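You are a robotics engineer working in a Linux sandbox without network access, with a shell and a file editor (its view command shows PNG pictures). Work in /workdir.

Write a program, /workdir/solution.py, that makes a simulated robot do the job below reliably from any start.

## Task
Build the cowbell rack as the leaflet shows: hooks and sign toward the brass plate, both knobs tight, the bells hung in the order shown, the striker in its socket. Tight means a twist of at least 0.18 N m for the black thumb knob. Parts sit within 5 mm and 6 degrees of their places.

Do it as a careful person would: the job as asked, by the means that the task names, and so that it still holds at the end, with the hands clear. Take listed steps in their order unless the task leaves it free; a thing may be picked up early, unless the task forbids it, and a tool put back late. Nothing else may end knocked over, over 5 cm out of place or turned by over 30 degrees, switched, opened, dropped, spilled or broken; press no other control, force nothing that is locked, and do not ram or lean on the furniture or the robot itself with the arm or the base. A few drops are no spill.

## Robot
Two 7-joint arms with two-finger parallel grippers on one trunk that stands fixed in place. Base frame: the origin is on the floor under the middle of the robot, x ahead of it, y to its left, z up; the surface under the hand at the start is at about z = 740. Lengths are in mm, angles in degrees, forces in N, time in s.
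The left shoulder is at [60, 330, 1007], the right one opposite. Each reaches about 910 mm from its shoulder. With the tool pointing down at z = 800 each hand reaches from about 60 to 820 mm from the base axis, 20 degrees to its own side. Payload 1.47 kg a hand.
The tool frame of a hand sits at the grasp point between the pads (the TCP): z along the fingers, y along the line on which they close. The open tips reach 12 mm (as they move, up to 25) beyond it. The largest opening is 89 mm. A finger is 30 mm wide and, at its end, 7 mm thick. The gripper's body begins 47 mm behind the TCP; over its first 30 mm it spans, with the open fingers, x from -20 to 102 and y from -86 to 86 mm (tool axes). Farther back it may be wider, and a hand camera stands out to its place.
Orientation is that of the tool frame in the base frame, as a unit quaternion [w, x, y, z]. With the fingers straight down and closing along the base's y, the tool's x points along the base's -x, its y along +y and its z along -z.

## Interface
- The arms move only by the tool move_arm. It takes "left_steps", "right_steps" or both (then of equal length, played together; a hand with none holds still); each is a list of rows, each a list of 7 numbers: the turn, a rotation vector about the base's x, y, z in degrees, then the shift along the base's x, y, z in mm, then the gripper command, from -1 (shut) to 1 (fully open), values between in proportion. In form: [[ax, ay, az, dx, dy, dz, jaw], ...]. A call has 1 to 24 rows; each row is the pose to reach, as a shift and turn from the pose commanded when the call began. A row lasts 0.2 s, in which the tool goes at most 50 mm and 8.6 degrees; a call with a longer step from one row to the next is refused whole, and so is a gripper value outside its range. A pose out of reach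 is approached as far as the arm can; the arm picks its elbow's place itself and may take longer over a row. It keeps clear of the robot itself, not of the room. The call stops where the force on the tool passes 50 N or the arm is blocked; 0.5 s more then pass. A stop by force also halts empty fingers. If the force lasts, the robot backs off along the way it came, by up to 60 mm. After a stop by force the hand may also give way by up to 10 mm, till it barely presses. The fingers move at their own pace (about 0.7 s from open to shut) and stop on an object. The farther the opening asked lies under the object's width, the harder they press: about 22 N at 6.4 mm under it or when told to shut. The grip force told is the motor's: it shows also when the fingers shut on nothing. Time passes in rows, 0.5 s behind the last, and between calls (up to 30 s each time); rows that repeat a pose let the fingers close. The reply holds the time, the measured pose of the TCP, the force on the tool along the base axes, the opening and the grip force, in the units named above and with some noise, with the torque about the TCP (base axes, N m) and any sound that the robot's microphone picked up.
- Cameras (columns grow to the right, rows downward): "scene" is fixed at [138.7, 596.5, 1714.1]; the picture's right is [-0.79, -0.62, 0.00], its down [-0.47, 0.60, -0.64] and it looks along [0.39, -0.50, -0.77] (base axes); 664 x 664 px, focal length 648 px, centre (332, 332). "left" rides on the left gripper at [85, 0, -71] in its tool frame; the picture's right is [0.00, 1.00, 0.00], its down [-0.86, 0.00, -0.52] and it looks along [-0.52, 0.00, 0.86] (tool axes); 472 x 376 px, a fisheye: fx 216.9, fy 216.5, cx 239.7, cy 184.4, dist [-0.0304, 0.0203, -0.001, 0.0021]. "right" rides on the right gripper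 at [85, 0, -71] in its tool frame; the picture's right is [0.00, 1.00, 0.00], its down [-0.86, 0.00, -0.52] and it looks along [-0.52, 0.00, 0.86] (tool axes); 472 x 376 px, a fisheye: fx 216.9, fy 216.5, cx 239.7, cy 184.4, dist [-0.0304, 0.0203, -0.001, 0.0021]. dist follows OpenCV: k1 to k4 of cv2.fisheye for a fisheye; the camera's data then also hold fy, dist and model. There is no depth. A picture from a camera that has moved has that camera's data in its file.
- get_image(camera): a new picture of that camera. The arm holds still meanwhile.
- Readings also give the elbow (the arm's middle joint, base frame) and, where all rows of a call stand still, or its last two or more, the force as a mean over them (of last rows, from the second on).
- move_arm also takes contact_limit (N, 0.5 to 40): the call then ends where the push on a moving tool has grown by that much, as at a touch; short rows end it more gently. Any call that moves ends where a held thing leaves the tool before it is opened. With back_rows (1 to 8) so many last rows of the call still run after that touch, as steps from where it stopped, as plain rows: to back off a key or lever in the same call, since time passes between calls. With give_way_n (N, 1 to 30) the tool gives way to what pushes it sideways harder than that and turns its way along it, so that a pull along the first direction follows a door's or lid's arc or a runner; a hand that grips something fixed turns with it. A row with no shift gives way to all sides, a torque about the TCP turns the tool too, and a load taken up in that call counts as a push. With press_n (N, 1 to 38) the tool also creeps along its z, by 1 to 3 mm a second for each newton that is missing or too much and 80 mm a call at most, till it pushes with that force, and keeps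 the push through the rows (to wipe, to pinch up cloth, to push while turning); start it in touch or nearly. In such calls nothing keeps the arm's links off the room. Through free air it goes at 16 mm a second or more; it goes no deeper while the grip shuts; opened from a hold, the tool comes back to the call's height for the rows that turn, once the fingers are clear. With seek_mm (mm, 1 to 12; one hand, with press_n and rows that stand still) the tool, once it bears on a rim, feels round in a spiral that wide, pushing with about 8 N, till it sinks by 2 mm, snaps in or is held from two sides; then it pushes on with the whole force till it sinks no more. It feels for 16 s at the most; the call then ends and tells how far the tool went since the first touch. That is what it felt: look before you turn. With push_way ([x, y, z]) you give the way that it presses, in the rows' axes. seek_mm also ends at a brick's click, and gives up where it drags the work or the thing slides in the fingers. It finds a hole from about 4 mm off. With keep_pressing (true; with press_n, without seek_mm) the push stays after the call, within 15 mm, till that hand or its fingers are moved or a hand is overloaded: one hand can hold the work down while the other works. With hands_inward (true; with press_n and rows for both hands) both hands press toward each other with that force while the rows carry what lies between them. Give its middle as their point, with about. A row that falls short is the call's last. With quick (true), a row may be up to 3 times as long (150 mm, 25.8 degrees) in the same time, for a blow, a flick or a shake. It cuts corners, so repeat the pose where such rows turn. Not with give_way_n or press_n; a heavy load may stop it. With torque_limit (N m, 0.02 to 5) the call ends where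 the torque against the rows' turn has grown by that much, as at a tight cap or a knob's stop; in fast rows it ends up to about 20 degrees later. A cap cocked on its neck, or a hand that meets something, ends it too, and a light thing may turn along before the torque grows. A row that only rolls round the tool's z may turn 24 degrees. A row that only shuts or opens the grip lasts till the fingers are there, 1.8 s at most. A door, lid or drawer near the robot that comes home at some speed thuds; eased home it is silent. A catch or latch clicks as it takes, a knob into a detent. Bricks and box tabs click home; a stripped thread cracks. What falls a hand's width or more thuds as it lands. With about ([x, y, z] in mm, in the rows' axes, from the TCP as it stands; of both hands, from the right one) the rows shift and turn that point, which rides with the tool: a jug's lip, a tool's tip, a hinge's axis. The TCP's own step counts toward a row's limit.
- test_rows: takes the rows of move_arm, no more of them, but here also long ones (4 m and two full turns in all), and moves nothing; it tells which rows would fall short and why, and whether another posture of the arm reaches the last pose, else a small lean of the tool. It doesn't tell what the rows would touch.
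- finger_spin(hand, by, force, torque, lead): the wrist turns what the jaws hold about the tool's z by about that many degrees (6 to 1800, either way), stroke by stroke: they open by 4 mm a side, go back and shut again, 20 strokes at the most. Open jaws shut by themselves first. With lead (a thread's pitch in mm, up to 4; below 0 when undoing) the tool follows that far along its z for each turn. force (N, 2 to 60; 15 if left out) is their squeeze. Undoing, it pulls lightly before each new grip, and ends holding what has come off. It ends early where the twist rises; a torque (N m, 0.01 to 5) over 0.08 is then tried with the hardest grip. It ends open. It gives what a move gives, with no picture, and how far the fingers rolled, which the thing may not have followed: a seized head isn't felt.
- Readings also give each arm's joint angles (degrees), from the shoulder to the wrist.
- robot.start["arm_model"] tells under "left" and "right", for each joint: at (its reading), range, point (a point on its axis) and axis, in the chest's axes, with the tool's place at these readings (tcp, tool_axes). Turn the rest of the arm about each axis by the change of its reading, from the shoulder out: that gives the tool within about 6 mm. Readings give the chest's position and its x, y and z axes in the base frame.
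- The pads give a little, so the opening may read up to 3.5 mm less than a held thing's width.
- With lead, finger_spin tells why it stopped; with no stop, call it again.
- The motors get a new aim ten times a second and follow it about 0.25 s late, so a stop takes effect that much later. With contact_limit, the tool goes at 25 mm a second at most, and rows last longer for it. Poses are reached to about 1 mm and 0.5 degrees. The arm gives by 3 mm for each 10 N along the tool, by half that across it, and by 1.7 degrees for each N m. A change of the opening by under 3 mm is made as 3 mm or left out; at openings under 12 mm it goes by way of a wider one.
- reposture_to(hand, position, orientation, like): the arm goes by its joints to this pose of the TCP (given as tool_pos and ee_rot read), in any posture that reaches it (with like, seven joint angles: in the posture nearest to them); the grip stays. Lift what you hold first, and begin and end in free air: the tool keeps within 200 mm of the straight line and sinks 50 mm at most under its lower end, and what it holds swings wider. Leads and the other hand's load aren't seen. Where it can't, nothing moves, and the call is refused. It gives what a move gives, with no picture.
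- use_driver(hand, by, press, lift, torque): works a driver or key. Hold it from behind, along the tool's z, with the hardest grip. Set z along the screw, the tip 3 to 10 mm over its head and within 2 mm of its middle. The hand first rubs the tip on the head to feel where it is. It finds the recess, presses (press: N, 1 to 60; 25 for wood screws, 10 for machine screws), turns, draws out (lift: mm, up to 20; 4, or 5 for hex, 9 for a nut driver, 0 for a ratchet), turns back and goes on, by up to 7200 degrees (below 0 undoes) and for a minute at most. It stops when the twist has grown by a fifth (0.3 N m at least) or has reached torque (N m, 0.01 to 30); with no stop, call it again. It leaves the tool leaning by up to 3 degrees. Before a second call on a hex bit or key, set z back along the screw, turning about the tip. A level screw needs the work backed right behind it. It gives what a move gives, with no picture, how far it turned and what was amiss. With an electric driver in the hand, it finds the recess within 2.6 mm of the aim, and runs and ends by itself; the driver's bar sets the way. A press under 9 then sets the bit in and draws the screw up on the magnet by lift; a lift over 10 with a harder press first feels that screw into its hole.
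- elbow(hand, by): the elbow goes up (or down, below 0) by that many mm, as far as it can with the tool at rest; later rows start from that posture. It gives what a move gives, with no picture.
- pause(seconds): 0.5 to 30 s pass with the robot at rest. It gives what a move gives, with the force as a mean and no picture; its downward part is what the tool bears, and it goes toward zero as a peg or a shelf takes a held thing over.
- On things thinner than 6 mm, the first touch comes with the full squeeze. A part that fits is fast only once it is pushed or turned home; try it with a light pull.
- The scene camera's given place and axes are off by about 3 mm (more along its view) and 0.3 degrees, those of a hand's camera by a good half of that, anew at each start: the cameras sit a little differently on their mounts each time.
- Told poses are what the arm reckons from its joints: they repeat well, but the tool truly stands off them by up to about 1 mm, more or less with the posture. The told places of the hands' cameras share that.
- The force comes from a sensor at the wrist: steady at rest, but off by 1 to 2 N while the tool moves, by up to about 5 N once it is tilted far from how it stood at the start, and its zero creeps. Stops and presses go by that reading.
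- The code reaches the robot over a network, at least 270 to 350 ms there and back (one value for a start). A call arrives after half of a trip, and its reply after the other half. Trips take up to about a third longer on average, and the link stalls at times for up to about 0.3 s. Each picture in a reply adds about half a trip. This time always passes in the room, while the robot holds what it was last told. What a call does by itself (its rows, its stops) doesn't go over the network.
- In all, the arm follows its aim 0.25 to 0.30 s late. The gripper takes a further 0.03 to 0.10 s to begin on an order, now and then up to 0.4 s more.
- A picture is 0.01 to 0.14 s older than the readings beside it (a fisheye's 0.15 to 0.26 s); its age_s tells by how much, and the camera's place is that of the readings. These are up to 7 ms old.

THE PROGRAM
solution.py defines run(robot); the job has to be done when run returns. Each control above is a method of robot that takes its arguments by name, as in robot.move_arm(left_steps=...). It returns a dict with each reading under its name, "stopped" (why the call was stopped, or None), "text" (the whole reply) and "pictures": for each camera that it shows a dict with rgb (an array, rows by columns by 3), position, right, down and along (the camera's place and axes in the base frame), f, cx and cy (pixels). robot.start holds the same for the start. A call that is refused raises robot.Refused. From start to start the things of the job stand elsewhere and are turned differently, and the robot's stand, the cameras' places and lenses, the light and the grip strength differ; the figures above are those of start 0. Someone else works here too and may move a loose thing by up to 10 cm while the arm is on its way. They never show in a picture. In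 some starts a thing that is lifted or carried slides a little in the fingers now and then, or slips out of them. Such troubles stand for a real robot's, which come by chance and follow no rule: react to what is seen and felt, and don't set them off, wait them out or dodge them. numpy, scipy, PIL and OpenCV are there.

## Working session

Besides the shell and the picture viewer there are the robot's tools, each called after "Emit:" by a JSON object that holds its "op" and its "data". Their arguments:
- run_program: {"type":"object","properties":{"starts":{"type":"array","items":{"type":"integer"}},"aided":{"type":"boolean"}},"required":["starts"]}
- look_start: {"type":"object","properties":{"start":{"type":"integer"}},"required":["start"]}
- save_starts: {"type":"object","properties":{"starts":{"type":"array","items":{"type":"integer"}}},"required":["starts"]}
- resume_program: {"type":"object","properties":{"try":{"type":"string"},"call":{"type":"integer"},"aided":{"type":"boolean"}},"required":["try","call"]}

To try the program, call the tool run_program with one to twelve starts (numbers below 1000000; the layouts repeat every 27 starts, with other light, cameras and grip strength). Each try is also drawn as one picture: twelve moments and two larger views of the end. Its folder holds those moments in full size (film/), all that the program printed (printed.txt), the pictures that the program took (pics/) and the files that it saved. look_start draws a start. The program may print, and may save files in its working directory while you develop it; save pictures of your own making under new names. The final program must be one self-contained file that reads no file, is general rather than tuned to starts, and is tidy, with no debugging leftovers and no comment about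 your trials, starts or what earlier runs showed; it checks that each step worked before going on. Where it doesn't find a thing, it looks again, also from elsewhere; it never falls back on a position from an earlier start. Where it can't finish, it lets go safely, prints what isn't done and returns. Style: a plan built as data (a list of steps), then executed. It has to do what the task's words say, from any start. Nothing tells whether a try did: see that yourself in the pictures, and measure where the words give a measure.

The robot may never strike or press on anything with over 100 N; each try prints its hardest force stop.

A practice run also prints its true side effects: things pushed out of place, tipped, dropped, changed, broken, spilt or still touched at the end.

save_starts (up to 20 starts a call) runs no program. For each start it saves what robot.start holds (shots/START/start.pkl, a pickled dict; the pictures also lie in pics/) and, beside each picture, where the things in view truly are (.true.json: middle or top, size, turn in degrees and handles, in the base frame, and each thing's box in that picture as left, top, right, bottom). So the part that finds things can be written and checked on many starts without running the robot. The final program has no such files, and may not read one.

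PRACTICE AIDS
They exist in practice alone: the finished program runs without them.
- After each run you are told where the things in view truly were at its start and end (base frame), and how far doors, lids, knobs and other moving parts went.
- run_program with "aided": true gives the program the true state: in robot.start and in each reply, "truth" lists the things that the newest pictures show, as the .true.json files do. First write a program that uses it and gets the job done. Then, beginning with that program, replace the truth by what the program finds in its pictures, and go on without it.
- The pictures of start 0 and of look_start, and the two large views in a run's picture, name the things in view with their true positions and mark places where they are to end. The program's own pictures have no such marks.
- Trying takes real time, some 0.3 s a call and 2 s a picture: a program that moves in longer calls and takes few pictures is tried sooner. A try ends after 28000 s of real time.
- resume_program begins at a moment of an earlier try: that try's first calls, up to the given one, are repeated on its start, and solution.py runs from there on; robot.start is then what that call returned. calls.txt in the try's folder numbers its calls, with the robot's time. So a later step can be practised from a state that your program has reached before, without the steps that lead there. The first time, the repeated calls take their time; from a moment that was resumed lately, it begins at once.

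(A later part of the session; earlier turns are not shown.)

```bash
cd /workdir; cat src/70_job*
```

```text
# ---------------------------------------------------------------------------------------------------- the job

# Where each hand looks from at first: x, y to its own side, and the yaw.
SURVEY = ((490, 370, 70), (670, 280, 0), (620, 80, -60), (460, 110, -130))
LARGE = ('base', 'beam', 'leaflet', 'holder')
TWIST = 0.25
IN_HOLDER = {'first post': -60, 'second post': 60, 'striker': 0}


class Job:
    """What is known of the things, and the work on them."""

    def __init__(self, robot):
        self.arms, self.scene = Arms(robot), Scene({}, None)
        self.begun, self.built, self.tight, self.doubted = set(), set(), set(), set()
        self.hold, self.just_found, self.failures = None, None, 0

    @property
    def things(self):
        """The things' poses, with a held one where the hand has it now."""
        if self.hold:
            self.scene.things[self.hold.name] = self.arms.tool(self.hold.hand) @ inverse(self.hold.grasp.frame)
        return self.scene.things

    @property
    def sure(self):
        """The poses of the things that are not in doubt."""
        return without(self.things, *self.doubted)

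    # ------------------------------------------------------------------------------------------------ getting about

    def go(self, hand, goal, opening=FULL_OPENING):
        """Brings a hand to a pose, round everything that is known; the other hand is parked first."""
        other = HANDS[hand == 'left']
        if not self.hold and not self.arms.parked(other):
            self.park(other)
        if self.arms.wound(hand) and not self.hold:
            self.park(hand)
        try:
            self.travel(hand, goal, opening)
        except Trouble:
            self.scene.dead_ends += [] if self.lost() else [(hand, goal)]
            raise

    def travel(self, hand, goal, opening):
        """Empty jaws narrow before the way, or widen after it."""
        if not self.hold and opening < self.arms.jaws[hand] - 1:
            self.arms.set_jaws(hand, opening)
        width = max(round(self.arms.width(hand)), 4)
        self.arms.travel(hand, self.scene.route(hand, self.arms.tool(hand), goal, width, self.hold))
        if not self.hold and opening > self.arms.jaws[hand] + 1:
            self.arms.set_jaws(hand, opening)

    def park(self, hand):
        self.travel(hand, PARK[hand], FULL_OPENING)
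        if self.arms.wound(hand):
            self.arms.straighten(hand)

    # ------------------------------------------------------------------------------------------------ looking

    def survey(self):
        """Finds everything on the table; if anything stays in doubt, it looks over the table once more."""
        for hand in HANDS:
            tool = self.arms.tool(hand)
            self.arms.play(hand, [shifted(tool, UP * share * max(1050 - tool[2, 3], 0)) for share in (0.3, 0.7, 1)])
            self.arms.straighten(hand)
        views = []
        for turned in (0, 30):
            views += self.overview(turned)
            self.identify(views)
            if not self.doubted:
                break

    def overview(self, turned):
        """Pictures of the whole table from high up."""
        views = []
        for hand in HANDS:
            for x, y, yaw in SURVEY:
                tool = pose((x, y * SIDE[hand], 995), tool_axes((yaw + turned) * SIDE[hand]) @ turn((0, 25, 0)))
                self.arms.travel(hand, [stance_of(hand, self.arms.tool(hand)), stance_of(hand, tool)])
                views.append(self.arms.look(hand))
            self.arms.travel(hand, [stance_of(hand, frame) for frame in (self.arms.tool(hand), PARK[hand])])
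        return views

    def identify(self, views):
        """Finds the things in the views, the large ones first, and by them how the cameras sit."""
        self.scene.table, self.doubted = table_bounds(views), set(KINDS)
        enough = {name: LIKELY if name == 'leaflet' else SURE - 0.03 for name in KINDS}
        for group in (LARGE, LARGE, KINDS, KINDS):
            for name in [name for name in group if name in self.doubted]:
                self.things[name], score = self.spot(views, name)
                self.doubted -= {name} if score > enough[name] else set()
            guesses = [Guess(*thing) for thing in without(self.sure, 'leaflet').items()]
            for mount in self.arms.mounts.values():
                mount.forget()
            self.things.update(zip((guess.name for guess in guesses), fit(views, guesses, self.sure, True)))
        self.doubted = {name for name in KINDS if agreement(views, name, self.things[name], self.sure) < enough[name]}

    def spot(self, views, name, care=0):
        """A thing's likeliest pose in the views, and how sure it is: where it belongs, or else anywhere."""
        others, table = without(self.sure, *self.rack(name)), self.scene.table
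        best = best_of((None, -1), *(track(views, Guess(name, berth.frame), others, table) for berth in self.berths(name)))
        return best if best[1] > SURE else best_of(best, search(views, name, others, table, care))

    def rack(self, name):
        """The things that move as one with this thing."""
        rack = {'base', *self.built}
        return rack if name in rack & {step.bearer for step in PLAN} else {name}

    def berths(self, name):
        """The stations in the holder and on the rack that the thing may be in."""
        berths = [step.station(self.things) for step in PLAN if step.part == name and name in self.begun]
        if name in IN_HOLDER:
            berths.append(Station(self.things['holder'] @ pose((IN_HOLDER[name], 0, 12)), 45 * UP[None]))
        return berths

    def view_of(self, point, distance, views=(), subject=None, eyes=()):
        """A picture of a point, from another side than the given views and eyes."""
        tools = {hand: self.arms.tool(hand) for hand in ([self.hold.hand] if self.hold else HANDS)}
        eyes = [*eyes, *(view.frame[:3, 3] for view in views)]
        for hand, tool in self.scene.vantages(point, distance, tools, eyes, subject, self.hold)[:4]:
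            with suppress(Trouble):
                self.go(hand, tool)
                return [self.arms.look(hand)]
        return []

    def find(self, name):
        """Finds a thing that is not where it was thought to be: near there first, then all over the table."""
        middle, (depth, width) = self.scene.table.mean(0), np.ptp(self.scene.table, axis=0)
        sweep = [(*(middle + (x * depth, y * width)), TABLE) for y in (0.36, 0.12, -0.12, -0.36) for x in (-0.3, 0)]
        views, point = [], carry(self.things[name], KINDS[name].shape.core) * (1, 1, 0) + (TABLE + 30) * UP
        for stage in range(4):
            for _ in range(2):
                views += self.view_of(point, 280 if stage == 0 else 200, views, name)
            for spot in sweep if stage == 2 else ():
                views += self.view_of(np.array(spot), 330)
            frame, score = self.spot(views, name, 1 + stage) if views else (self.things[name], 0)
            point = carry(frame, KINDS[name].shape.core)
            if score > (SURE, SURE - 0.05, SURE - 0.05, LIKELY)[stage]:
                self.settle(name, frame)
                self.just_found = name
                return
        raise Trouble(f'the {name} is not to be found')

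    def settle(self, name, frame):
        """Notes a thing's new pose."""
        change = frame @ inverse(self.things[name])
        self.things.update({part: change @ self.things[part] for part in self.rack(name)})
        self.doubted.discard(name)

    def measure(self, views, name, freedom=RESTING):
        """Measures a thing that should be near its known pose."""
        frame, score = track(views, Guess(name, self.things[name], freedom), self.things, self.scene.table)
        if score < LIKELY:
            self.doubted.add(name)
            raise Trouble(f'the {name} is not where it was')
        self.settle(name, frame)

    def measure_hold(self, step=None):
        """Measures how the held thing sits in the fingers and, in the same picture, the thing that is to bear it."""
        name, hand, grasp = self.hold.name, self.hold.hand, self.hold.grasp
        views, tool, things = [self.arms.look(hand)], self.arms.tool(hand), self.things
        guesses = [Guess(name, things[name], PINCHED, pose(carry(things[name], grasp.pinch.centre), tool[:3, :3]))]
        if step:
            posts = tuple((post, inverse(things[step.bearer]) @ things[post]) for post in step.studs)
            guesses.append(Guess(step.bearer, things[step.bearer], LEVEL, riders=posts))
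        found = [track(views, guess, things, self.scene.table) for guess in guesses]
        if step and found[1][1] < LIKELY - 0.05 and self.just_found != 'base':
            self.doubted.add('base')
            raise Trouble(f'the {step.bearer} is not where it was')
        guesses = [replace(guess, frame=frame) for guess, (frame, score) in zip(guesses, found) if score > LIKELY - 0.1]
        for guess, frame in zip(guesses, fit(views, guesses, things, True, 3) if guesses else ()):
            if guess.name == name:
                self.hold.grasp = replace(grasp, frame=inverse(frame) @ tool, room=-1)
            else:
                self.settle(guess.name, frame)

    # ------------------------------------------------------------------------------------------------ handling

    def plan(self, name, targets):
        """The station that a thing is at, and the first leg of its way to the targets."""
        frame, kind = self.things[name], KINDS[name]
        berths = [berth for berth in self.berths(name) if gap(kind.twin_near(frame, berth.frame), berth.frame)[0] < 15]
        source = replace(berths[0], frame=frame) if berths else Station(frame, 30 * UP[None])
        return source, self.scene.carry_plan(name, source, targets, self.hold, 25.0 * self.failures)

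    def take(self, name, targets):
        """Picks a thing up with a grasp that suits its way to the targets."""
        self.doubted.add(name)
        source, leg = self.plan(name, targets)
        self.doubted.remove(name)
        hand, grasp, pinch, self.just_found = leg.hand, leg.grasp, leg.grasp.pinch, None
        self.things[name] = leg.start
        self.go(hand, backed(leg.start @ grasp.frame, grasp.back), pinch.opening)
        self.measure([self.arms.look(hand)], name)
        distance, angle = gap(self.things[name], leg.start)
        if distance > 8 or angle > 12:
            raise Trouble(f'the {name} has moved')
        tool = self.things[name] @ grasp.frame
        self.arms.move(hand, backed(tool, grasp.back))
        if self.arms.feel(hand, tool, 5) < 3:
            self.arms.set_jaws(hand, 0)
            if source.spun and pinch.holds(self.arms.width(hand)):
                tool = self.unscrew(name, hand, pinch)
        if not pinch.holds(self.arms.width(hand)):
            self.doubted.add(name)
            self.let_go(hand, grasp)
            raise Trouble(f'the fingers missed the {name}')
        self.hold = Hold(name, hand, grasp)
        for shift in source.way:
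            self.arms.move(hand, shifted(tool, shift))
        self.measure_hold()

    def unscrew(self, name, hand, pinch):
        """Turns a knob back until it has come off in the fingers; gives the tool's pose then."""
        self.tight.discard(name)
        for _ in range(5):
            self.arms.spin(hand, -1080)
            if pinch.holds(self.arms.width(hand)):
                break
        return self.arms.tool(hand)

    def let_go(self, hand, grasp):
        self.scene.things, self.hold = self.things, None
        self.arms.set_jaws(hand, grasp.pinch.opening)
        self.arms.move(hand, backed(self.arms.tool(hand), grasp.back))

    def put(self, targets, step=None):
        """Carries the held thing on and leaves it; tells whether that was at a target."""
        name, hand = self.hold.name, self.hold.hand
        leg = self.plan(name, targets)[1]
        step, way = step if leg.target in targets else None, leg.target.way
        self.go(hand, shifted(leg.end, way[-1]) @ self.hold.grasp.frame)
        frame, self.just_found = self.line_up(leg, step), None
        tool, grasp = frame @ self.hold.grasp.frame, self.hold.grasp
        near = len(way) == 1 or self.arms.feel(hand, shifted(tool, way[0]), 3) < 2
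        if not (near and getattr(self, step.fixing if step else 'stand')(hand, tool, step)):
            for shift in way if near else way[1:]:
                self.arms.move(hand, shifted(tool, shift))
            raise Trouble(f'the {name} does not go into its place')
        self.let_go(hand, grasp)
        self.things[name] = frame
        if not step:
            self.measure([self.arms.look(hand)], name)
        return leg.target in targets

    def line_up(self, leg, step):
        """Brings the held thing to the outer end of the way to its place, by sight; gives its pose in that place.

        After failures the aim is set off a little, each time another way.
        """
        name, hand, frame = self.hold.name, self.hold.hand, leg.end
        aside = turn(137 * self.failures * UP)[0] * np.clip(0.5 * self.failures - 0.5, 0, 1.5)
        for _ in range(3):
            self.measure_hold(step)
            if step:
                frame = shifted(KINDS[name].twin_near(step.station(self.things).frame, frame), aside)
            hover = shifted(frame, leg.target.way[-1]) @ self.hold.grasp.frame
            distance, angle = gap(hover, self.arms.tool(hand))
            if distance > 12 or angle > 6 or (leg.target.spun and not self.hold.grasp.centred):
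                raise Trouble(f'the {name} has slid in the fingers')
            self.arms.move(hand, hover)
            if distance < 3 and angle < 1.5:
                break
        return frame

    def lower(self, hand, tool, beyond, limit):
        """Lowers the hand to a touch, at most so far beyond a pose; tells how far above that pose it is then."""
        self.arms.feel(hand, shifted(tool, -beyond * UP), limit)
        return self.arms.tool(hand)[2, 3] - tool[2, 3]

    def stand(self, hand, tool, _):
        return self.lower(hand, tool, 3, 3) < 4

    def hang(self, hand, tool, _):
        return self.lower(hand, tool, 0, 3) < 4

    def seat(self, hand, tool, step):
        if self.lower(hand, tool, 4, 6) > step.depth - 4:
            self.arms.seek(hand, 10)
        return self.arms.tool(hand)[2, 3] - tool[2, 3] < min(step.depth - 4, 8)

    def thread(self, hand, tool, step):
        """Lowers the beam over both studs. If one end stays on top of its stud, the wrist feels the beam tip."""
        unloaded = self.arms.torque(hand)
        if self.lower(hand, tool, 8 - step.depth, 3) > step.depth - 5:
            return False
        return length(self.arms.torque(hand) - unloaded) < 0.18 and self.lower(hand, tool, 4, 6) < 5

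    def screw(self, hand, tool, step):
        if self.lower(hand, tool, 0, 4) > step.depth:
            self.arms.seek(hand, 6)
        if self.arms.tool(hand)[2, 3] - tool[2, 3] > step.depth:
            return False
        if any('torque asked for' in self.arms.spin(hand, 1080, torque=TWIST) for _ in range(5)):
            self.tight.add(step.part)
        return True

    # ------------------------------------------------------------------------------------------------ the steps

    def persist(self, work):
        """Repeats a piece of work until it tells that it is done, mending what goes wrong."""
        self.failures = 0
        for _ in range(18):
            try:
                for name in KINDS:
                    if name in self.doubted and (not self.hold or name == 'base'):
                        self.find(name)
                if work():
                    return
            except Trouble:
                self.failures += 1
                self.recover()
                if self.failures > 7:
                    raise
        raise Trouble('the work makes no headway')

    def lost(self):
        """Whether the hand has lost what it held."""
        return self.hold and not self.hold.grasp.pinch.holds(self.arms.width(self.hold.hand))

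    def recover(self):
        hold = self.hold
        if self.lost():
            self.scene.things, self.hold = self.things, None
            self.things[hold.name] = shifted(self.things[hold.name], (TABLE - self.things[hold.name][2, 3]) * UP)
            self.doubted.add(hold.name)

    def bring(self, name, targets, step=None):
        if not self.hold:
            self.take(name, targets)
        return self.put(targets, step)

    def misfit(self, step):
        """How far a part is from its place, as a share of what is allowed."""
        goal, kind = step.station(self.things).frame, KINDS[step.part]
        frame = kind.twin_near(self.things[step.part], goal)
        tilt = angle_between(frame[:3, 2], goal[:3, 2]) if kind.folds == ROUND else gap(frame, goal)[1]
        apart = carry(frame, kind.shape.core) - carry(goal, kind.shape.core)
        return max(length(apart) / 4, tilt / 5, abs(apart[2]) / 2.5)

    def rack_ends(self):
        """Places from which the rack shows end on."""
        return carry(self.things['base'], [(-250, 0, 350), (250, 0, 350)])

    def bears_out(self, step, views):
        """Whether the views show a part in its place; if so, it is measured together with what bears it."""
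        guesses = [Guess(step.part, self.things[step.part], SEATED), Guess(step.bearer, self.things[step.bearer], LEVEL)]
        frame, bearer = fit(views, guesses, self.things, reach=3)
        if agreement(views, step.part, frame, self.things) < SURE - 0.05:
            return False
        self.settle(step.bearer, bearer)
        self.settle(step.part, frame)
        return self.misfit(step) < 1

    def inspect(self, step, views):
        """Tells whether a part is in its place, from as many sides as it takes."""
        point = carry(self.things[step.part], KINDS[step.part].shape.middle)
        for _ in range(2):
            views = views + self.view_of(point, 170, views, step.part, self.rack_ends())
            if len(views) > 1 and self.bears_out(step, views[-2:]):
                return True
        self.measure(views, step.part, LOOSE)
        return self.misfit(step) < 1

    def build(self, step):
        """Puts a part in its place, unless it is seen to be there."""
        views = []

        def work():
            fast = step.fixing != 'screw' or step.part in self.tight
            if step.part in self.begun and fast and not self.hold and self.misfit(step) < 4:
                seen, views[:] = views[:], []
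                if self.inspect(step, seen):
                    return True
            self.begun.add(step.part)
            views.clear()
            if self.bring(step.part, [step.station(self.things)], step):
                views.append(self.arms.look(min(HANDS, key=self.arms.parked)))

        self.built.discard(step.part)
        self.persist(work)
        frame, core = self.things[step.part], KINDS[step.part].shape.core
        upright = turn(swing(frame[:3, 2], UP)) @ frame[:3, :3]
        x, y, _ = carry(frame, core) - upright @ core
        self.things[step.part] = pose((x, y, step.station(self.things).frame[2, 3]), upright)
        self.built.add(step.part)

    def review(self):
        """Looks over what is built, and mends what has been upset, unless other parts rest on it."""
        views, built = [], [step for step in PLAN if step.part in self.built]
        for x in (-70, 70):
            views += self.view_of(carry(self.things['base'], (x, -15, 140)), 260, views, eyes=self.rack_ends())
        with suppress(Trouble):
            self.measure(views, 'base')
        for step in built:
            laden = any(step.part in (other.bearer, *other.studs) for other in built)
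            if not laden and not self.bears_out(step, views):
                self.build(step)

    def move_aside(self, name, keep_out):
        targets = self.scene.relays(name, keep_out)
        if not targets:
            raise Trouble(f'there is no room for the {name}')
        while not self.bring(name, targets):
            pass

    def draw_base_near(self):
        """Slides the base toward the robot if the hands cannot reach all of the rack, and makes room for that."""
        self.persist(lambda: True)
        if buildable(self.scene, self.things['base']):
            return
        way, shape = slide_goal(self.scene), KINDS['base'].shape
        swept = np.vstack([carry(frame, ring(210, 77, 50)) for frame in way])
        boxes = (way[:, None] @ shape.boxes[0], shape.boxes[1])

        def work():
            for name in [self.hold.name] if self.hold else (step.part for step in PLAN):
                if self.hold or clearance(boxes, boxes_of([(KINDS[name].shape, self.things[name])])).min() < 10:
                    return self.move_aside(name, swept)
            return buildable(self.scene, self.things['base']) or self.pull(way[-1])

        self.persist(work)

    def fetch_early(self):
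        """Moves the parts that the rack would shut in to where they stay within reach."""
        around = carry(self.things['base'], ring(230, 130, 50))
        for name in list(hemmed_in(self.scene)):
            self.persist(lambda: self.move_aside(name, np.vstack([around, around + (500, 0, 0)])) or True)

    def withdraw(self):
        """Puts down what is still held, and takes the hands out of the way."""
        with suppress(Trouble):
            if self.hold:
                self.put(self.scene.relays(self.hold.name))
        with suppress(Trouble):
            self.recover()
            if self.hold:
                tool = self.arms.tool(self.hold.hand)
                self.arms.feel(self.hold.hand, shifted(tool, (TABLE - tool[2, 3]) * UP), 3)
                self.let_go(self.hold.hand, self.hold.grasp)
        for hand in HANDS:
            with suppress(Trouble):
                self.park(hand)

    def pull(self, goal):
        hand, first, last = stroke(self.scene, goal)
        before = self.things['base']
        self.go(hand, shifted(first, 45 * UP), 0)
        self.measure([self.arms.look(hand)], 'base')
        if gap(before, self.things['base'])[0] > 2.5:
            return
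        self.doubted.add('base')
        if self.arms.feel(hand, first, 5) < 3:
            self.arms.feel(hand, last, 25)
        pull = self.arms.tool(hand)[:3, 3] - first[:3, 3]
        self.arms.move(hand, shifted(self.arms.tool(hand), -5 * unit(pull)))
        self.arms.move(hand, shifted(self.arms.tool(hand), 45 * UP))
        travel = max(length(pull) - 5, 0)
        self.things['base'] = pulled(before, *((travel, 0) if carry(inverse(before), first[:3, 3])[0] < 0 else (0, travel)), 0)
```

```bash
cd /workdir; cat src/55_* src/60_* src/80_* src/90_*; cat /tmp/a.txt /tmp/b.txt; for d in 13:first_knob:1 19 6:second_knob:2 7:second_post:1; do echo == $d; ls -la --time-style=full-iso mock/$d/log.txt; tail -n 4 mock/$d/log.txt | cut -c1-160; done
```

```text
# ---------------------------------------------------------------------------------------------------- sliding the base

def buildable(scene, base):
    """Whether the hands reach every place of the rack with ease if the base stands at this pose."""
    bare = Scene({'base': base, 'leaflet': scene.things['leaflet'], 'holder': scene.things['holder']}, scene.table)
    stages = sorted(bare.stages(), key=lambda stage: not stage[1].spun)
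    return all(any(effort < 125 for effort in stage.efforts(step.part, station, check))
               for check in (False, True) for step, station, stage in stages)


def hemmed_in(scene):
    """The loose parts that the rack would make hard to get at."""
    for step, _, stage in scene.stages():
        source = Station(scene.things[step.part], 45 * UP[None])
        if min(stage.efforts(step.part, source)) > max(min(scene.efforts(step.part, source)) + 30, 130):
            yield step.part


def pulled(base, first, second, drift):
    """The base's pose when its ends have come so far toward the robot, straight across it or drifting aside."""
    way = turn(drift * UP) @ base[:3, 1] * -np.sign(base[0, 1])
    a, b = carry(base, [(-POST_X, 0, 0), (POST_X, 0, 0)]) + np.outer((first, second), way)
    return standing(*(a + b) / 2, bearing(b - a))


def slide_goal(scene):
    """The nearest pose of the base at which the rack can be built, and the poses that it passes on the way."""
    base, shape = scene.things['base'], KINDS['base'].shape
    fixtures = boxes_of([(KINDS[name].shape, scene.things[name]) for name in ('leaflet', 'holder')])
    pulls = [(a, b, drift) for a, b in product(range(0, 300, 15), repeat=2) for drift in (0, -20, 20) if abs(a - b) < 110]
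    for a, b, drift in sorted(pulls, key=lambda pull: max(pull[:2]) + 0.5 * min(pull[:2]) + 2 * abs(pull[2])):
        way = np.array([pulled(base, share * (a + 12), share * (b + 12), drift) for share in np.linspace(0, 1, 9)])
        room = clearance((way[:, None] @ shape.boxes[0], shape.boxes[1]), fixtures)
        if (room.min() > min(room[0] - 1, 12) and inside(scene.table, carry(way[-1], shape.corners)).min() > 0
                and buildable(scene, pulled(base, a, b, drift))):
            return way
    raise Trouble('there is no place in reach for the base')


def stroke(scene, goal):
    """The next pull toward the goal, with shut fingers behind a socket or the plate: hand, first and last pose."""
    base, fingers_at = scene.things['base'], gripper(0).edges[0]
    side = np.sign(base[0, 1])
    behind = side * base[:3, 1]
    ends = np.array([(-POST_X, 0, 0), (POST_X, 0, 0)])
    needs = carry(goal, ends) - carry(base, ends)
    end = np.argmax(needs @ -behind)
    pull = unit(needs[end] * (1, 1, 0)) * min(length(needs[end]), np.ptp(needs @ behind) + 45, 90)
    hooks = [((ends[end, 0], POST_Y + side * 15.3, SOCKET_TOP), PLATE), ((ends[end, 0] * 0.9, side * 62, PLATE), 0)]
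    hooks += [((STRIKER_AT[0], STRIKER_AT[1] + side * 11, 48), PLATE + 7)] if end else []
    options = []
    for hand, (edge, floor), yaw, lean, share in product(HANDS, hooks, range(0, 360, 90), range(0, 56, 5), (1, 0.5)):
        edge = carry(base, edge)
        axes = tool_axes(bearing(behind) + yaw, lean * unit(np.cross(edge - shoulder(hand), UP)))
        points = fingers_at @ axes.T
        height = TABLE + floor + 5 - points[:, 2].min()
        low = points[points[:, 2] + height < edge[2] + 2]
        at = edge + (5 - (low @ behind).min()) * behind - (low @ base[:3, 0]).mean() * base[:3, 0]
        first = pose((*at[:2], height), axes)
        last = shifted(first, share * pull - 5 * behind)
        postures = Postures(hand, np.array([first, shifted(first, 45 * UP), last, shifted(last, 45 * UP)]))
        if postures.slack().min() > -6:
            boxes = postures.boxes(gripper(0))
            room = min(clearance(boxes, scene.obstacles(hand), 14)[:2].min(),
                       clearance(boxes, scene.obstacles(hand, 'base'), 14).min())
            if room > 2.5:
                options.append((postures.strain().max() + 25 * (yaw % 180 > 0) - 5 * room - 80 * share, hand, first, last))
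    if not options:
        raise Trouble('no hand can get behind the base')
    return min(options, key=lambda option: option[0])[1:]
# ---------------------------------------------------------------------------------------------------- the arms

class Arms:
    """The robot, moved by poses of its tools. `aims` are the commanded poses, from which the rows count."""

    def __init__(self, robot):
        self.robot, self.readings = robot, robot.start
        self.aims = {hand: self.tool(hand) for hand in HANDS}
        self.jaws = dict.fromkeys(HANDS, FULL_OPENING)
        self.mounts = {hand: Mount() for hand in HANDS}

    def call(self, arm, control, **arguments):
        """Works a control of an arm, and tells why it stopped early, if it did."""
        try:
            self.readings = getattr(self.robot, control)(**arguments)
        except self.robot.Refused as refusal:
            raise Trouble(f'{control} was refused: {refusal}') from None
        self.aims[arm] = self.tool(arm)
        return self.readings['stopped'] or ''

    def tool(self, hand):
        w, x, y, z = self.readings[f'{hand}_ee_rot']
        return pose(self.readings[f'{hand}_tool_pos'], Rotation.from_quat((x, y, z, w)).as_matrix())

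    def width(self, hand):
        return self.readings[f'{hand}_grip_width']

    def torque(self, hand):
        return np.array(self.readings[f'{hand}_torque'])

    def parked(self, hand):
        return max(gap(self.tool(hand), PARK[hand])) < 5

    def look(self, hand):
        picture = self.robot.get_image(camera=hand)['pictures'][hand]
        return View(picture, self.mounts[hand], [(fingers(round(self.width(hand))), self.tool(hand), 1.0)])

    def play(self, hand, tools, **options):
        """One call that takes the tool through the poses and lets it come to rest."""
        aim, tools = self.aims[hand], np.array([*tools, tools[-1]])
        rows = np.c_[turn_of(tools[:, :3, :3] @ aim[:3, :3].T), tools[:, :3, 3] - aim[:3, 3],
                     np.full(len(tools), min(2 * self.jaws[hand] / FULL_OPENING - 1, 1))]
        stopped = self.call(hand, 'move_arm', **{f'{hand}_steps': rows.tolist()}, **options)
        if 'left the tool' in stopped:
            raise Trouble(f'a part slipped out of the {hand} hand')
        if not stopped and 'press_n' not in options:
            self.aims[hand] = tools[-1]
        return stopped

    def way(self, hand, goal):
        """The tool's stance and its change on the shortest way to a pose."""
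        start = stance_of(hand, self.tool(hand))
        change = stance_of(hand, goal) - start
        change[3] = wrap(change[3])
        return start, change

    def move(self, hand, goal):
        """Moves straight through free air, setting off and arriving softly, and corrects what it misses by."""
        distance, angle = gap(self.aims[hand], goal)
        for _ in range(3 if distance > 0.3 or angle > 0.1 else 0):
            start, change = self.way(hand, goal)
            count = 1 + int(max(length(change[:3]) / 28, (abs(change[3]) + length(change[4:])) / 5))
            shares = (1 - np.cos(np.arange(1, count + 1) * np.pi / count)) / 2
            if self.play(hand, tools_at(start + shares[:, None] * change)):
                raise Trouble(f'the {hand} arm was stopped on its way')
            distance, angle = gap(self.tool(hand), goal)
            arrived = distance < 1.6 and angle < 0.7
            self.aims[hand] = between(goal, self.tool(hand), 0.3 if arrived else 1)
            if arrived:
                break
        if distance > 5 or angle > 3:
            raise Trouble(f'the {hand} arm fell short')

    def travel(self, hand, stances):
        for start, end in zip(stances, stances[1:]):
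            change = end - start
            count = 1 + int(max(length(change[:3]) / 560, (abs(change[3]) + length(change[4:])) / 98))
            for stance in np.linspace(start, end, count + 1)[1:]:
                self.move(hand, tools_at(stance))

    def feel(self, hand, goal, limit):
        """Moves slowly toward a pose until the tool meets so many newtons; tells how far it stays from it."""
        start, change = self.way(hand, goal)
        count = min(1 + int(length(change[:3]) / 4), 22)
        self.play(hand, tools_at(np.linspace(start, start + change, count + 1)[1:]), contact_limit=limit)
        return gap(self.tool(hand), goal)[0]

    def seek(self, hand, force):
        """Presses down and feels round for a hole."""
        self.play(hand, [self.tool(hand)], press_n=force, seek_mm=4, push_way=[0, 0, -1])

    def spin(self, hand, degrees, **options):
        """Turns the held knob along its thread."""
        return self.call(hand, 'finger_spin', hand=hand, by=degrees, force=20, lead=float(np.sign(degrees)), **options)

    def set_jaws(self, hand, opening):
        self.jaws[hand] = opening
        self.play(hand, [self.tool(hand)])

    def straighten(self, hand):
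        """Takes the arm, which is high up and free, to its parking pose with the elbow up and nothing wound."""
        x, y, z, w = Rotation.from_matrix(PARK[hand][:3, :3]).as_quat()
        self.call(hand, 'reposture_to', hand=hand, position=PARK[hand][:3, 3].tolist(), orientation=[w, x, y, z],
                  like=[-24, -35, 0, 130, 0, 85, -24])

    def wound(self, hand):
        """Whether the arm has drifted far from its plain posture."""
        joints = self.readings[f'{hand}_joint angles']
        return max(abs(joints[0]), abs(joints[2]), abs(joints[4])) > 100
# ---------------------------------------------------------------------------------------------------- the plan

@dataclass(eq=False)
class Step:
    """A part and its place on the part that bears it.

    The part comes free when it has risen by `depth`; it comes in from `ahead` of its place or, with `aside`, from
    the robot's side, where it does not hide the place. `fixing` names the work that puts it there, and `studs`
    the posts that it has to meet.
    """
    part: str
    bearer: str
    place: tuple
    fixing: str
    depth: float
    ahead: float = 0.0
    aside: float = 0.0
    studs: tuple = ()

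    def station(self, things):
        frame = things[self.bearer] @ pose(self.place)
        if self.studs and set(self.studs) <= set(things):
            a, b = (carry(things[post], (0, 0, POST_HEIGHT + 20)) for post in self.studs)
            if length((a + b) / 2 - frame[:3, 3] - 20 * UP) < 8:
                frame = standing(*(a + b)[:2] / 2, frame[2, 3], bearing((b - a) * np.sign((b - a) @ frame[:3, 0])))
        way = [UP * (self.depth + (0 if self.ahead else 17))]
        if self.ahead or self.aside:
            way.append(way[0] - (self.ahead + self.aside * np.sign(frame[0, 1])) * frame[:3, 1])
        return Station(frame, np.array(way), spun=self.fixing == 'screw')


def hanging(bell, hook):
    top = KINDS[bell].shape.corners[:, 2].max()
    return Step(bell, 'beam', (HOOKS_X[hook], -37, 15.5 - top), 'hang', 13, ahead=42)


PLAN = [
    Step('first post', 'base', (-POST_X, POST_Y, PLATE), 'seat', 30),
    Step('second post', 'base', (POST_X, POST_Y, PLATE), 'seat', 30),
    Step('beam', 'base', (0, POST_Y, PLATE + POST_HEIGHT), 'thread', 27, aside=65, studs=('first post', 'second post')),
    Step('first knob', 'beam', (-POST_X, 0, BEAM_HEIGHT), 'screw', 8),
    Step('second knob', 'beam', (POST_X, 0, BEAM_HEIGHT), 'screw', 8),
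    Step('sign', 'beam', (0, 0, BEAM_HEIGHT), 'seat', 9, aside=38),
    hanging('red bell', 0),
    hanging('yellow bell', 1),
    hanging('green bell', 2),
    hanging('white bell', 3),
    Step('striker', 'base', (*STRIKER_AT, PLATE), 'seat', 28),
]
def run(robot):
    job = Job(robot)
    try:
        job.survey()
        job.draw_base_near()
        job.fetch_early()
        for step in PLAN:
            try:
                job.build(step)
            except Trouble:
                job.withdraw()
                job.review()
                job.build(step)
        job.review()
    except Trouble as trouble:
        print('Not done:', ', '.join(step.part for step in PLAN if step.part not in job.built), '-', trouble)
    job.withdraw()
6:second_knob:2 11 calls 436 sim 1131 cpu 510 MB 294 {'TROUBLE': 4, 'RELAY': 13, 'FIND': 4, 'MOCK': 53}
== 13:first_knob:1
-rw-r--r-- 1 agent agent 15299 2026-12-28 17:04:03.128097430 +0000 mock/13:first_knob:1/log.txt
[229 510s] TROUBLE the fingers missed the first knob [(array([482. , 376.8, 809.5]), [0, 0, 0, 0, 0, 0, 0], np.float64(28.0))] 
[229 510s]  FIND first knob
[235 511s]   track first knob 2 0.00 [673.8 220.9 928.1] [ -0.6   0.3 -92.8] moved [0. 0. 0.] [0. 0. 0.] | truth d[-190.9  154.2 -185.1] yaw -51 tilt 0
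[235 512s]   search first knob 2 0.84 [478.6 385.3 754. ] [ 51.9  78.7 -51.9] | truth d[ 0.1 -0.1 -0. ] yaw -51 tilt 0
== 19
-rw-r--r-- 1 agent agent 29425 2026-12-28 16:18:53.495983143 +0000 mock/19/log.txt
[414 77s]   inspect white bell True 0.73 | truth d[-0.5 -0.   1.3] yaw 101 tilt 0
[414 77s]  misfit striker 0.27 [172.7 -43.3  19.3] [  0.1   0.2 -44.8]
[414 77s]   inspect striker True 0.92 | truth d[-0.1  0.1 -0.1] yaw -63 tilt 0
[416 78s] END {'red bell', 'second post', 'sign', 'first post', 'green bell', 'first knob', 'yellow bell', 'beam', 'second knob', 'striker', 'white bell'} t 110
== 6:second_knob:2
-rw-r--r-- 1 agent agent 35912 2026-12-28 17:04:01.132097346 +0000 mock/6:second_knob:2/log.txt
[435 510s]   inspect white bell True 0.72 | truth d[-0.4  0.1  1.4] yaw 92 tilt 0
[435 510s]  misfit striker 0.21 [172.4 -43.9  19.6] [  0.1  -0.  -44.9]
[435 510s]   inspect striker True 0.90 | truth d[-0.2  0.1 -0.5] yaw -43 tilt 0
[436 510s] END {'second post', 'second knob', 'first post', 'green bell', 'first knob', 'red bell', 'white bell', 'yellow bell', 'sign', 'beam', 'striker'} t 11
== 7:second_post:1
-rw-r--r-- 1 agent agent 17652 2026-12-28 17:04:50.880099444 +0000 mock/7:second_post:1/log.txt
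[242 50s]   track beam 1 0.66 [ 656.5 -124.8  910. ] [  0.    0.  -83.8] moved [ 0.1 -0.1  0. ] [0. 0. 0.] | truth d[-0.2  0.1  0.9] yaw -84 tilt 0
[242 50s]   hold second knob | truth d[0.1 0.  0.7] yaw 112 tilt 0 beam | truth d[-0.2 -0.   0.9] yaw -84 tilt 0 mount [-0.1  2.  -0.7 -1.   1.4  0.6]
[244 50s]     move_arm right {'contact_limit': 4} [ 674.6 -291.7  961.5] F [0, 0, 0] T [0, 0, 0] w 27 the force on the tool changed  
[245 50s]     finger_spin right {'by': 1080, 'force': 20, 'lead': 1.0, 'torque': 0.25} [ 674.6 -291.7  955.3] F [0, 0, 0] T [0, 0, 0] w 42 the twist at the wris
```

```bash
cd /workdir; grep -n -E "TROUBLE|RELAY|FIND|PLAN|plan|DROP|drop" "mock/13:first_knob:1/log.txt" | cut -c1-200 | head -30; echo; grep -n -E "TROUBLE|RELAY|FIND|PLAN|plan|DROP|drop" "mock/6:second_knob:2/log.txt" | cut -c1-200 | head -40; cat dev/wrap.py
```

```text
20:[28 27s]  plan first post  left pinch (0, 0, 128) from [652.  365.8 890.  -21.2   0.    0. ] to [674.2 220.6 898.   -3.   -0.   -0. ] 
25:[36 28s]  plan first post held left pinch (0, 0, 128) from [652.1 365.9 935.  -20.8   0.    0. ] to [674.2 220.6 897.7  -3.   -0.   -0.1] 
34:[48 29s]  plan second post  left pinch (0, 0, 128) from [538.6 405.8 889.4  69.4  18.7  -7. ] to [ 653.1 -114.7  897.4   -3.    -1.1  -20. ] 
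39:[59 30s]  plan second post held left pinch (0, 0, 128) from [538.8 405.8 934.4  69.1  18.7  -7.1] to [ 653.4 -114.7  898.    -3.    -1.   -20. ] 
48:[73 33s]  plan beam  left pinch (0, 0, 10) from [455.6  99.1 768.5 -90.    0.   -0. ] to [665.7  52.8 938.5 -92.8   0.   -0. ] 
53:[82 34s]  plan beam held left pinch (0, 0, 10) from [455.7  99.1 798.5 -90.    0.   -0. ] to [665.8  52.8 938.  -92.9  -0.2   0.3] 
64:[94 35s]  plan first knob  left pinch (0, 0, 9) from [432.9 386.9 767.5  14.2   0.    0. ] to [673.8 220.9 955.5  -2.8   0.    0. ] 
69:[103 36s]  plan first knob held left pinch (0, 0, 9) from [432.9 387.  797.5  14.2   0.    0. ] to [673.8 220.9 955.9  -2.8  -0.   -0.4] 
71:[104 36s] TROUBLE a part slipped out of the left hand [(array([492.7, 341.4, 869.2]), [0, 0, 0, 0, 0, 0, 0], 0)] 
72:[104 36s]  FIND first knob
75:[110 97s]  plan first knob  left pinch (0, 0, 11) from [476.7 389.  772.5  22.4  -0.   -0. ] to [449.  117.  772.5 -90.    0.    0. ] RELAY
78:[118 97s] TROUBLE the fingers missed the first knob [(array([476.6, 389.1, 809.5]), [0, 0, 0, 0, 0, 0, 0], np.float64(28.0))] 
79:[118 97s]  FIND first knob
82:[124 160s]  plan first knob  left pinch (0, 0, 11) from [477.5 387.4 772.5  23.3   0.    0. ] to [453.5 114.4 772.5  30.   -0.    0. ] RELAY
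85:[133 160s] TROUBLE the fingers missed the first knob [(array([477.5, 387.4, 809.5]), [0, 0, 0, 0, 0, 0, 0], np.float64(28.0))] 
86:[133 160s]  FIND first knob
89:[139 223s]  plan first knob  left pinch (0, 0, 11) from [471.9 382.8 772.5  23.9   0.    0. ] to [ 456.6  123.1  772.5 -150.     0.     0. ] RELAY
92:[148 223s] TROUBLE the fingers missed the first knob [(array([471.8, 382.7, 809.5]), [0, 0, 0, 0, 0, 0, 0], np.float64(28.0))] 
93:[148 223s]  FIND first knob
96:[154 284s]  plan first knob  left pinch (0, 0, 11) from [479.1 383.8 772.5  24.6   0.    0. ] to [449.  117.  772.5 -90.   -0.    0. ] RELAY
99:[163 284s] TROUBLE the fingers missed the first knob [(array([479. , 383.8, 809.5]), [0, 0, 0, 0, 0, 0, 0], np.float64(28.0))] 
100:[163 284s]  FIND first knob
103:[169 341s]  plan first knob  left pinch (0, 0, 11) from [479.8 382.1 772.5  23.5   0.    0. ] to [449.  117.  772.5 -90.    0.    0. ] RELAY
106:[178 341s] TROUBLE the fingers missed the first knob [(array([479.8, 382.1, 809.5]), [0, 0, 0, 0, 0, 0, 0], np.float64(28.0))] 
107:[178 341s]  FIND first knob
110:[184 401s]  plan first knob  left pinch (0, 0, 11) from [480.7 380.3 772.5  24.1   0.    0. ] to [ 450.5  119.6  772.5 -150.     0.     0. ] RELAY
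113:[193 401s] TROUBLE the fingers missed the first knob [(array([480.6, 380.3, 809.5]), [0, 0, 0, 0, 0, 0, 0], np.float64(28.0))] 
114:[193 401s]  FIND first knob
117:[199 454s]  plan first knob  left pinch (0, 0, 11) from [481.4 378.6 772.5  24.2   0.    0. ] to [449.  117.  772.5 -90.   -0.    0. ] RELAY
120:[208 454s] TROUBLE the fingers missed the first knob [(array([481.3, 378.6, 809.5]), [0, 0, 0, 0, 0, 0, 0], np.float64(28.0))] 

20:[28 28s]  plan first post  left pinch (0, 0, 128) from [489.2 383.1 890.    3.7   0.    0. ] to [603.4 296.7 898.    2.    0.   -0. ] 
25:[36 29s]  plan first post held left pinch (0, 0, 128) from [489.3 383.  935.    3.9   0.    0. ] to [603.5 296.7 898.1   2.   -0.   -0. ] 
34:[47 30s]  plan second post  left pinch (0, 0, 128) from [607.4 392.  889.8   3.6   0.6 -10. ] to [613.5 -39.2 897.8   2.    0.4 -10. ] 
39:[56 31s]  plan second post held left pinch (0, 0, 128) from [607.3 391.9 934.8   4.2   0.7 -10. ] to [613.6 -39.2 898.1   2.    0.4  -9.8] 
48:[70 33s]  plan beam  left pinch (0, 0, 10) from [419.5  56.3 768.5 -87.    0.   -0. ] to [609.7 128.7 938.5 -88.    0.   -0. ] 
53:[79 35s]  plan beam held left pinch (0, 0, 10) from [419.6  56.2 798.5 -87.    0.   -0. ] to [609.8 128.8 937.9 -88.   -0.3   0.3] 
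64:[92 37s]  plan first knob  left pinch (0, 0, 9) from [707.8 124.  767.5 -40.   -0.    0. ] to [603.5 297.  955.5   2.    0.    0. ] 
69:[100 37s]  plan first knob held left pinch (0, 0, 9) from [708.  124.  797.5 -40.    0.    0. ] to [603.9 297.  955.9   2.   -0.    0.4] 
79:[113 39s]  plan second knob  left pinch (0, 0, 9) from [413.  419.  767.5  12.7  -0.    0. ] to [615.6 -38.6 955.6 -27.9  -0.    0. ] 
84:[122 39s]  plan second knob held left pinch (0, 0, 9) from [413.1 419.  797.5  12.7  -0.    0. ] to [616.2 -38.  956.2  47.1  -0.6   0.6] 
86:[123 40s] TROUBLE a part slipped out of the left hand [(array([444.5, 349. , 874.3]), [0, 0, 0, 0, 0, 0, 0], 0)] 
87:[123 40s]  FIND second knob
90:[129 119s]  plan second knob  left pinch (0, 0, 9) from [535.1 450.4 770.   83.4  -9.9   1.2] to [457.1 113.2 770.  -60.    8.7   5. ] RELAY
103:[138 200s]  plan second knob held left pinch (0, 0, 9) from [535.1 450.5 800.   83.4  -9.9   1.2] to [457.4 112.7 770.6 -60.    8.8   5.1] RELAY
108:[147 254s]  plan second knob  right pinch (0, 0, 6) from [442.7 131.3 772.4 135.  -21.2 -21.2] to [433.6 122.  767.5   0.   -0.  -60. ] RELAY
119:[159 300s]  plan second knob held right pinch (0, 0, 6) from [442.6 131.1 802.4 135.  -21.2 -21.2] to [433.3 122.  768.2  -0.   -0.  -59.9] RELAY
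124:[167 346s]  plan second knob  right pinch (0, 0, 9) from [452.7 122.  772.5   0.3   0.   -0. ] to [451.  122.  772.5 180.    0.   -0. ] RELAY
135:[175 391s]  plan second knob held right pinch (0, 0, 9) from [452.7 122.  802.5   0.6   0.   -0. ] to [450.2 122.  772.9 180.   -0.   -1.5] RELAY
140:[183 406s]  plan second knob  right pinch (0, 0, 14.5) from [428.7 122.1 767.5  -0.3  -0.3 -60. ] to [442.4 131.6 770.9 135.  -21.2 -21.2] RELAY
150:[193 406s] TROUBLE the fingers missed the second knob [(array([396.7, 122.6, 786. ]), [0, 0, 0, 0, 0, 0, 0], np.float64(34.0))] 
151:[193 406s]  FIND second knob
154:[200 420s]  plan second knob  right pinch (0, 0, 14.5) from [428.5 121.8 767.5   1.    1.1 -60. ] to [442.4 131.6 770.9 135.  -21.2 -21.2] RELAY
164:[208 420s] TROUBLE the fingers missed the second knob [(array([396.7, 122.5, 786. ]), [0, 0, 0, 0, 0, 0, 0], np.float64(34.0))] 
165:[208 420s]  FIND second knob
168:[215 434s]  plan second knob  right pinch (0, 0, 14.5) from [428.5 122.  767.5   1.1   1.2 -60. ] to [442.4 131.6 770.9 135.  -21.2 -21.2] RELAY
178:[223 434s] TROUBLE the fingers missed the second knob [(array([396.7, 122.6, 786. ]), [0, 0, 0, 0, 0, 0, 0], np.float64(34.0))] 
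179:[223 434s]  FIND second knob
182:[230 448s]  plan second knob  right pinch (0, 0, 14.5) from [431.4 122.1 770.4 181.4   0.7 -30. ] to [456.3 106.1 768.  105.   58.   15.5] RELAY
193:[240 475s]  plan second knob held right pinch (0, 0, 14.5) from [431.7 122.5 800.4 179.8  -0.1 -30. ] to [442.6 138.4 770.5 120.  -24.9 -14.4] RELAY
198:[247 487s]  plan second knob  right pinch (0, 0, 14.5) from [442.3 139.2 770.4 119.4 -26.1 -14.7] to [456.3 106.1 768.  105.   58.   15.5] RELAY
209:[254 489s]  plan second knob held right pinch (0, 0, 14.5) from [442.3 139.2 800.4 119.2 -26.2 -14.6] to [456.3 105.9 768.2 105.   58.1  15.6] RELAY
214:[262 490s]  plan second knob  right pinch (0, 0, 9) from [452.  121.9 767.5  45.    0.    0. ] to [615.6 -38.6 955.6  32.1  -0.    0. ] 
219:[271 491s]  plan second knob held right pinch (0, 0, 9) from [452.1 121.8 797.5  45.    0.    0. ] to [616.  -38.4 955.7  32.1  -0.3   0.5] 
229:[285 492s]  plan sign  left pinch (0, 0, 34) from [585.  496.  792.5 -40.1   0.    0. ] to [609.5 129.1 980.5 -88.   -0.1   0. ] 
234:[294 493s]  plan sign held left pinch (0, 0, 34) from [584.9 496.1 822.5 -40.   -0.   -0. ] to [609.5 129.2 980.4 -88.   -0.3   0. ] 
245:[311 495s]  plan red bell  left pinch (0, 0, 68) from [ 534.7 -202.1  826.2 -122.1   -8.5    5.3] to [565.3 238.7 928.6   2.    0.3 -10. ] 
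250:[320 496s]  plan red bell held left pinch (0, 0, 68) from [ 534.6 -202.4  856.2 -121.9   -8.5    5.3] to [565.2 238.7 928.6   2.1   0.3  -9.9] 
260:[336 498s]  plan yellow bell  left pinch (0, 0, 61.599999999999994) from [ 392.  -189.   820.1  -47.1    0.     0. ] to [571.3 164.9 929.    2.1  -0.1   0. ] 
265:[343 498s]  plan yellow bell held left pinch (0, 0, 61.599999999999994) from [ 392.  -189.1  850.1  -47.2    0.    -0. ] to [571.7 165.  929.6   1.9  -0.2   0.3] 
275:[357 500s]  plan green bell  right pinch (0, 0, 55.8) from [ 436.6 -340.9  814.    40.    -6.4    7.7] to [570.5  90.8 928.8 182.1   0.2  -9.9] 
"""Development harness: logs what the program does to log.txt, and saves views."""
import sol,time,pickle,traceback,numpy as np,cv2,functools
from sol import *
from data import truth_of,draw
np.set_printoptions(suppress=True,precision=1,linewidth=200)
CAP=650;LOG=None;T0=time.time();JOB=[None];N=[0,0];TRUTH={};REC=[]
def log(*a):
    global LOG
    if LOG is None: LOG=open('log.txt','w')
    print(f'[{N[0]} {time.time()-T0:.0f}s]',*a,file=LOG,flush=True)
def P(F): return f'{F[:3,3]} {turn_of(F)}'
class Spy:
    def __init__(s,r): s.r=r;s.start=r.start;s.Refused=r.Refused
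    def __getattr__(s,k):
        def f(**a):
            if N[0]>CAP: raise RuntimeError('cap')
            out=getattr(s.r,k)(**a);N[0]+=1
            if k=='get_image': s.truth=out.get('truth');REC.append(dict(call=N[0],hand=a['camera'],pic=out['pictures'][a['camera']],truth=s.truth));return out
            s.text=out.get('text')
            h=a.get('hand') or ('left' if 'left_steps' in a else 'right');o={k:v for k,v in a.items() if 'steps' not in k and k not in('hand','position','orientation','like')}
            if o or out['stopped'] or out.get('heard') or k!='move_arm':
                log('   ',k,h,o,np.array(out[h+'_tool_pos']),'F',out[h+'_wrist_force'],'T',out.get(h+'_torque'),'w',out[h+'_grip_width'],(out['stopped'] or '')[:150],out.get('heard') or '',{k:v for k,v in out.items() if not k.startswith(('left','right','chest')) and k not in('t','text','stopped','pictures','truth','heard')} or '')
            return out
        return f
def patch(obj,name,after=None,before=None):
    f=getattr(obj,name)
    @functools.wraps(f)
    def g(*a,**k):
        if before: before(*a,**k)
        r=f(*a,**k)
        if after: after(r,*a,**k)
        return r
    setattr(obj,name,g)
def tr(name,F):
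    t=getattr(JOB[0].arms.robot,'truth',None)
    if not t: return ''
    key=name.split()[0] if 'bell' in name else name.split()[-1]
    c=[x for x in t if key in x['name'].split()]
    if not c: return ''
    m=carry(F,KINDS[name].shape.middle);x=min(c,key=lambda x:length(m-x['centre']))
    return f"| truth d{np.array(x['centre'])-m} yaw {x['yaw']} tilt {x['tilt']}"
def looked(v,arms,hand):
    j=JOB[0];REC[-1].update(tool=arms.tool(hand),width=arms.width(hand),mount=v.mount.error.copy(),things=dict(j.things),hold=j.hold and (j.hold.name,j.hold.grasp.frame),table=j.scene.table)
def tracked(r,views,guess,things,table):
    d=r[0]@inverse(guess.frame);log('  track',guess.name,len(views),f'{r[1]:.2f}',P(r[0]),'moved',carry(r[0],guess.shape.middle)-carry(guess.frame,guess.shape.middle),turn_of(d),tr(guess.name,r[0]))
    if N[0]>30: cv2.imwrite(f'o{N[0]:03d}_{guess.name.replace(" ","_")}.jpg',np.hstack([draw(v,{**things,guess.name:r[0]},1.5,only=[guess.name]) for v in views[-2:]])[...,::-1])
patch(sol.Arms,'look',looked);patch(sol,'track',tracked)
patch(sol,'search',lambda r,v,n,*a:log('  search',n,len(v),f'{r[1]:.2f}',P(r[0]),tr(n,r[0])))
patch(sol.Job,'__init__',lambda r,j,rb:JOB.__setitem__(0,j))
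patch(sol.Scene,'carry_plan',lambda l,s,n,src,tg,hold=None,doubt=0:log(' plan',n,'held' if hold else '',l.hand,'pinch',l.grasp.pinch.centre,'from',stance_of(l.hand,l.start@l.grasp.frame),'to',stance_of(l.hand,l.end@l.grasp.frame),'' if l.target in tg else 'RELAY'))
patch(sol,'stroke',lambda r,*a:log(' stroke',r[0],stance_of(r[0],r[1]),(r[2]-r[1])[:2,3]))
patch(sol,'slide_goal',lambda r,*a:log('slide',P(r[0]),'->',P(r[-1])))
patch(sol.Job,'build',before=lambda j,s:log('STEP',s.part));patch(sol.Job,'review',before=lambda j:log('STEP review'));patch(sol.Job,'move_aside',before=lambda j,n,k:log('ASIDE',n))
patch(sol.Job,'find',before=lambda j,n:log(' FIND',n))
patch(sol.Arms,'straighten',before=lambda a,h:log(' straighten',h,a.readings[h+'_joint angles']))
patch(sol.Job,'misfit',lambda r,j,s:log(' misfit',s.part,f'{r:.2f}',P(inverse(j.things[s.bearer])@j.things[s.part])))
def held(r,j,step=None):
    n=j.hold.name;log('  hold',n,tr(n,j.things[n]),*((step.bearer,tr(step.bearer,j.things[step.bearer])) if step else ()),'mount',j.arms.mounts[j.hold.hand].error*[1,1,1,10,10,10])
patch(sol.Job,'measure_hold',held)
VIEWS=[None]
patch(sol,'fit',before=lambda v,*a,**k:VIEWS.__setitem__(0,v))
def inspected(r,j,s,v):
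    n=s.part;VIEWS[0]=v;log('  inspect',n,r,f'{agreement(VIEWS[0],n,j.things[n],j.things):.2f}',tr(n,j.things[n]))
    cv2.imwrite(f'i{N[0]:03d}_{n.replace(" ","_")}.jpg',np.hstack([draw(v,j.things,1.5,only=[n,s.bearer]) for v in VIEWS[0][-2:]])[...,::-1])
patch(sol.Job,'bears_out',inspected)
patch(sol.Trouble,'__init__',lambda r,e,*a:log('TROUBLE',*a,[ (np.array(JOB[0].arms.readings[h+'_tool_pos']),JOB[0].arms.readings[h+'_joint angles'],JOB[0].arms.width(h)) for h in HANDS if not JOB[0].arms.parked(h)],(getattr(JOB[0].arms.robot,'text','') or '')[:300].replace('\n',' ') if 'short' in a[0] else ''))
_route=sol.Scene.route
def route(s,*a):
    try: return _route(s,*a)
    except Trouble:
        pickle.dump((dict(s.things),s.table,a),open(f'route{N[0]}.pkl','wb'));raise
sol.Scene.route=route
def run(robot,fn=None):
    try: (fn or sol.run)(Spy(robot))
    except Exception: log(traceback.format_exc());print('CRASH')
    log('END',JOB[0].built,'t',JOB[0].arms.readings['t'])
    pickle.dump(REC,open('rec.pkl','wb'))
_cp=sol.Scene.carry_plan
def cp(s,*a):
    try: return _cp(s,*a)
    except Trouble:
        pickle.dump((dict(s.things),s.table,a[:3]),open(f'plan{N[0]}.pkl','wb'));raise
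sol.Scene.carry_plan=cp
```

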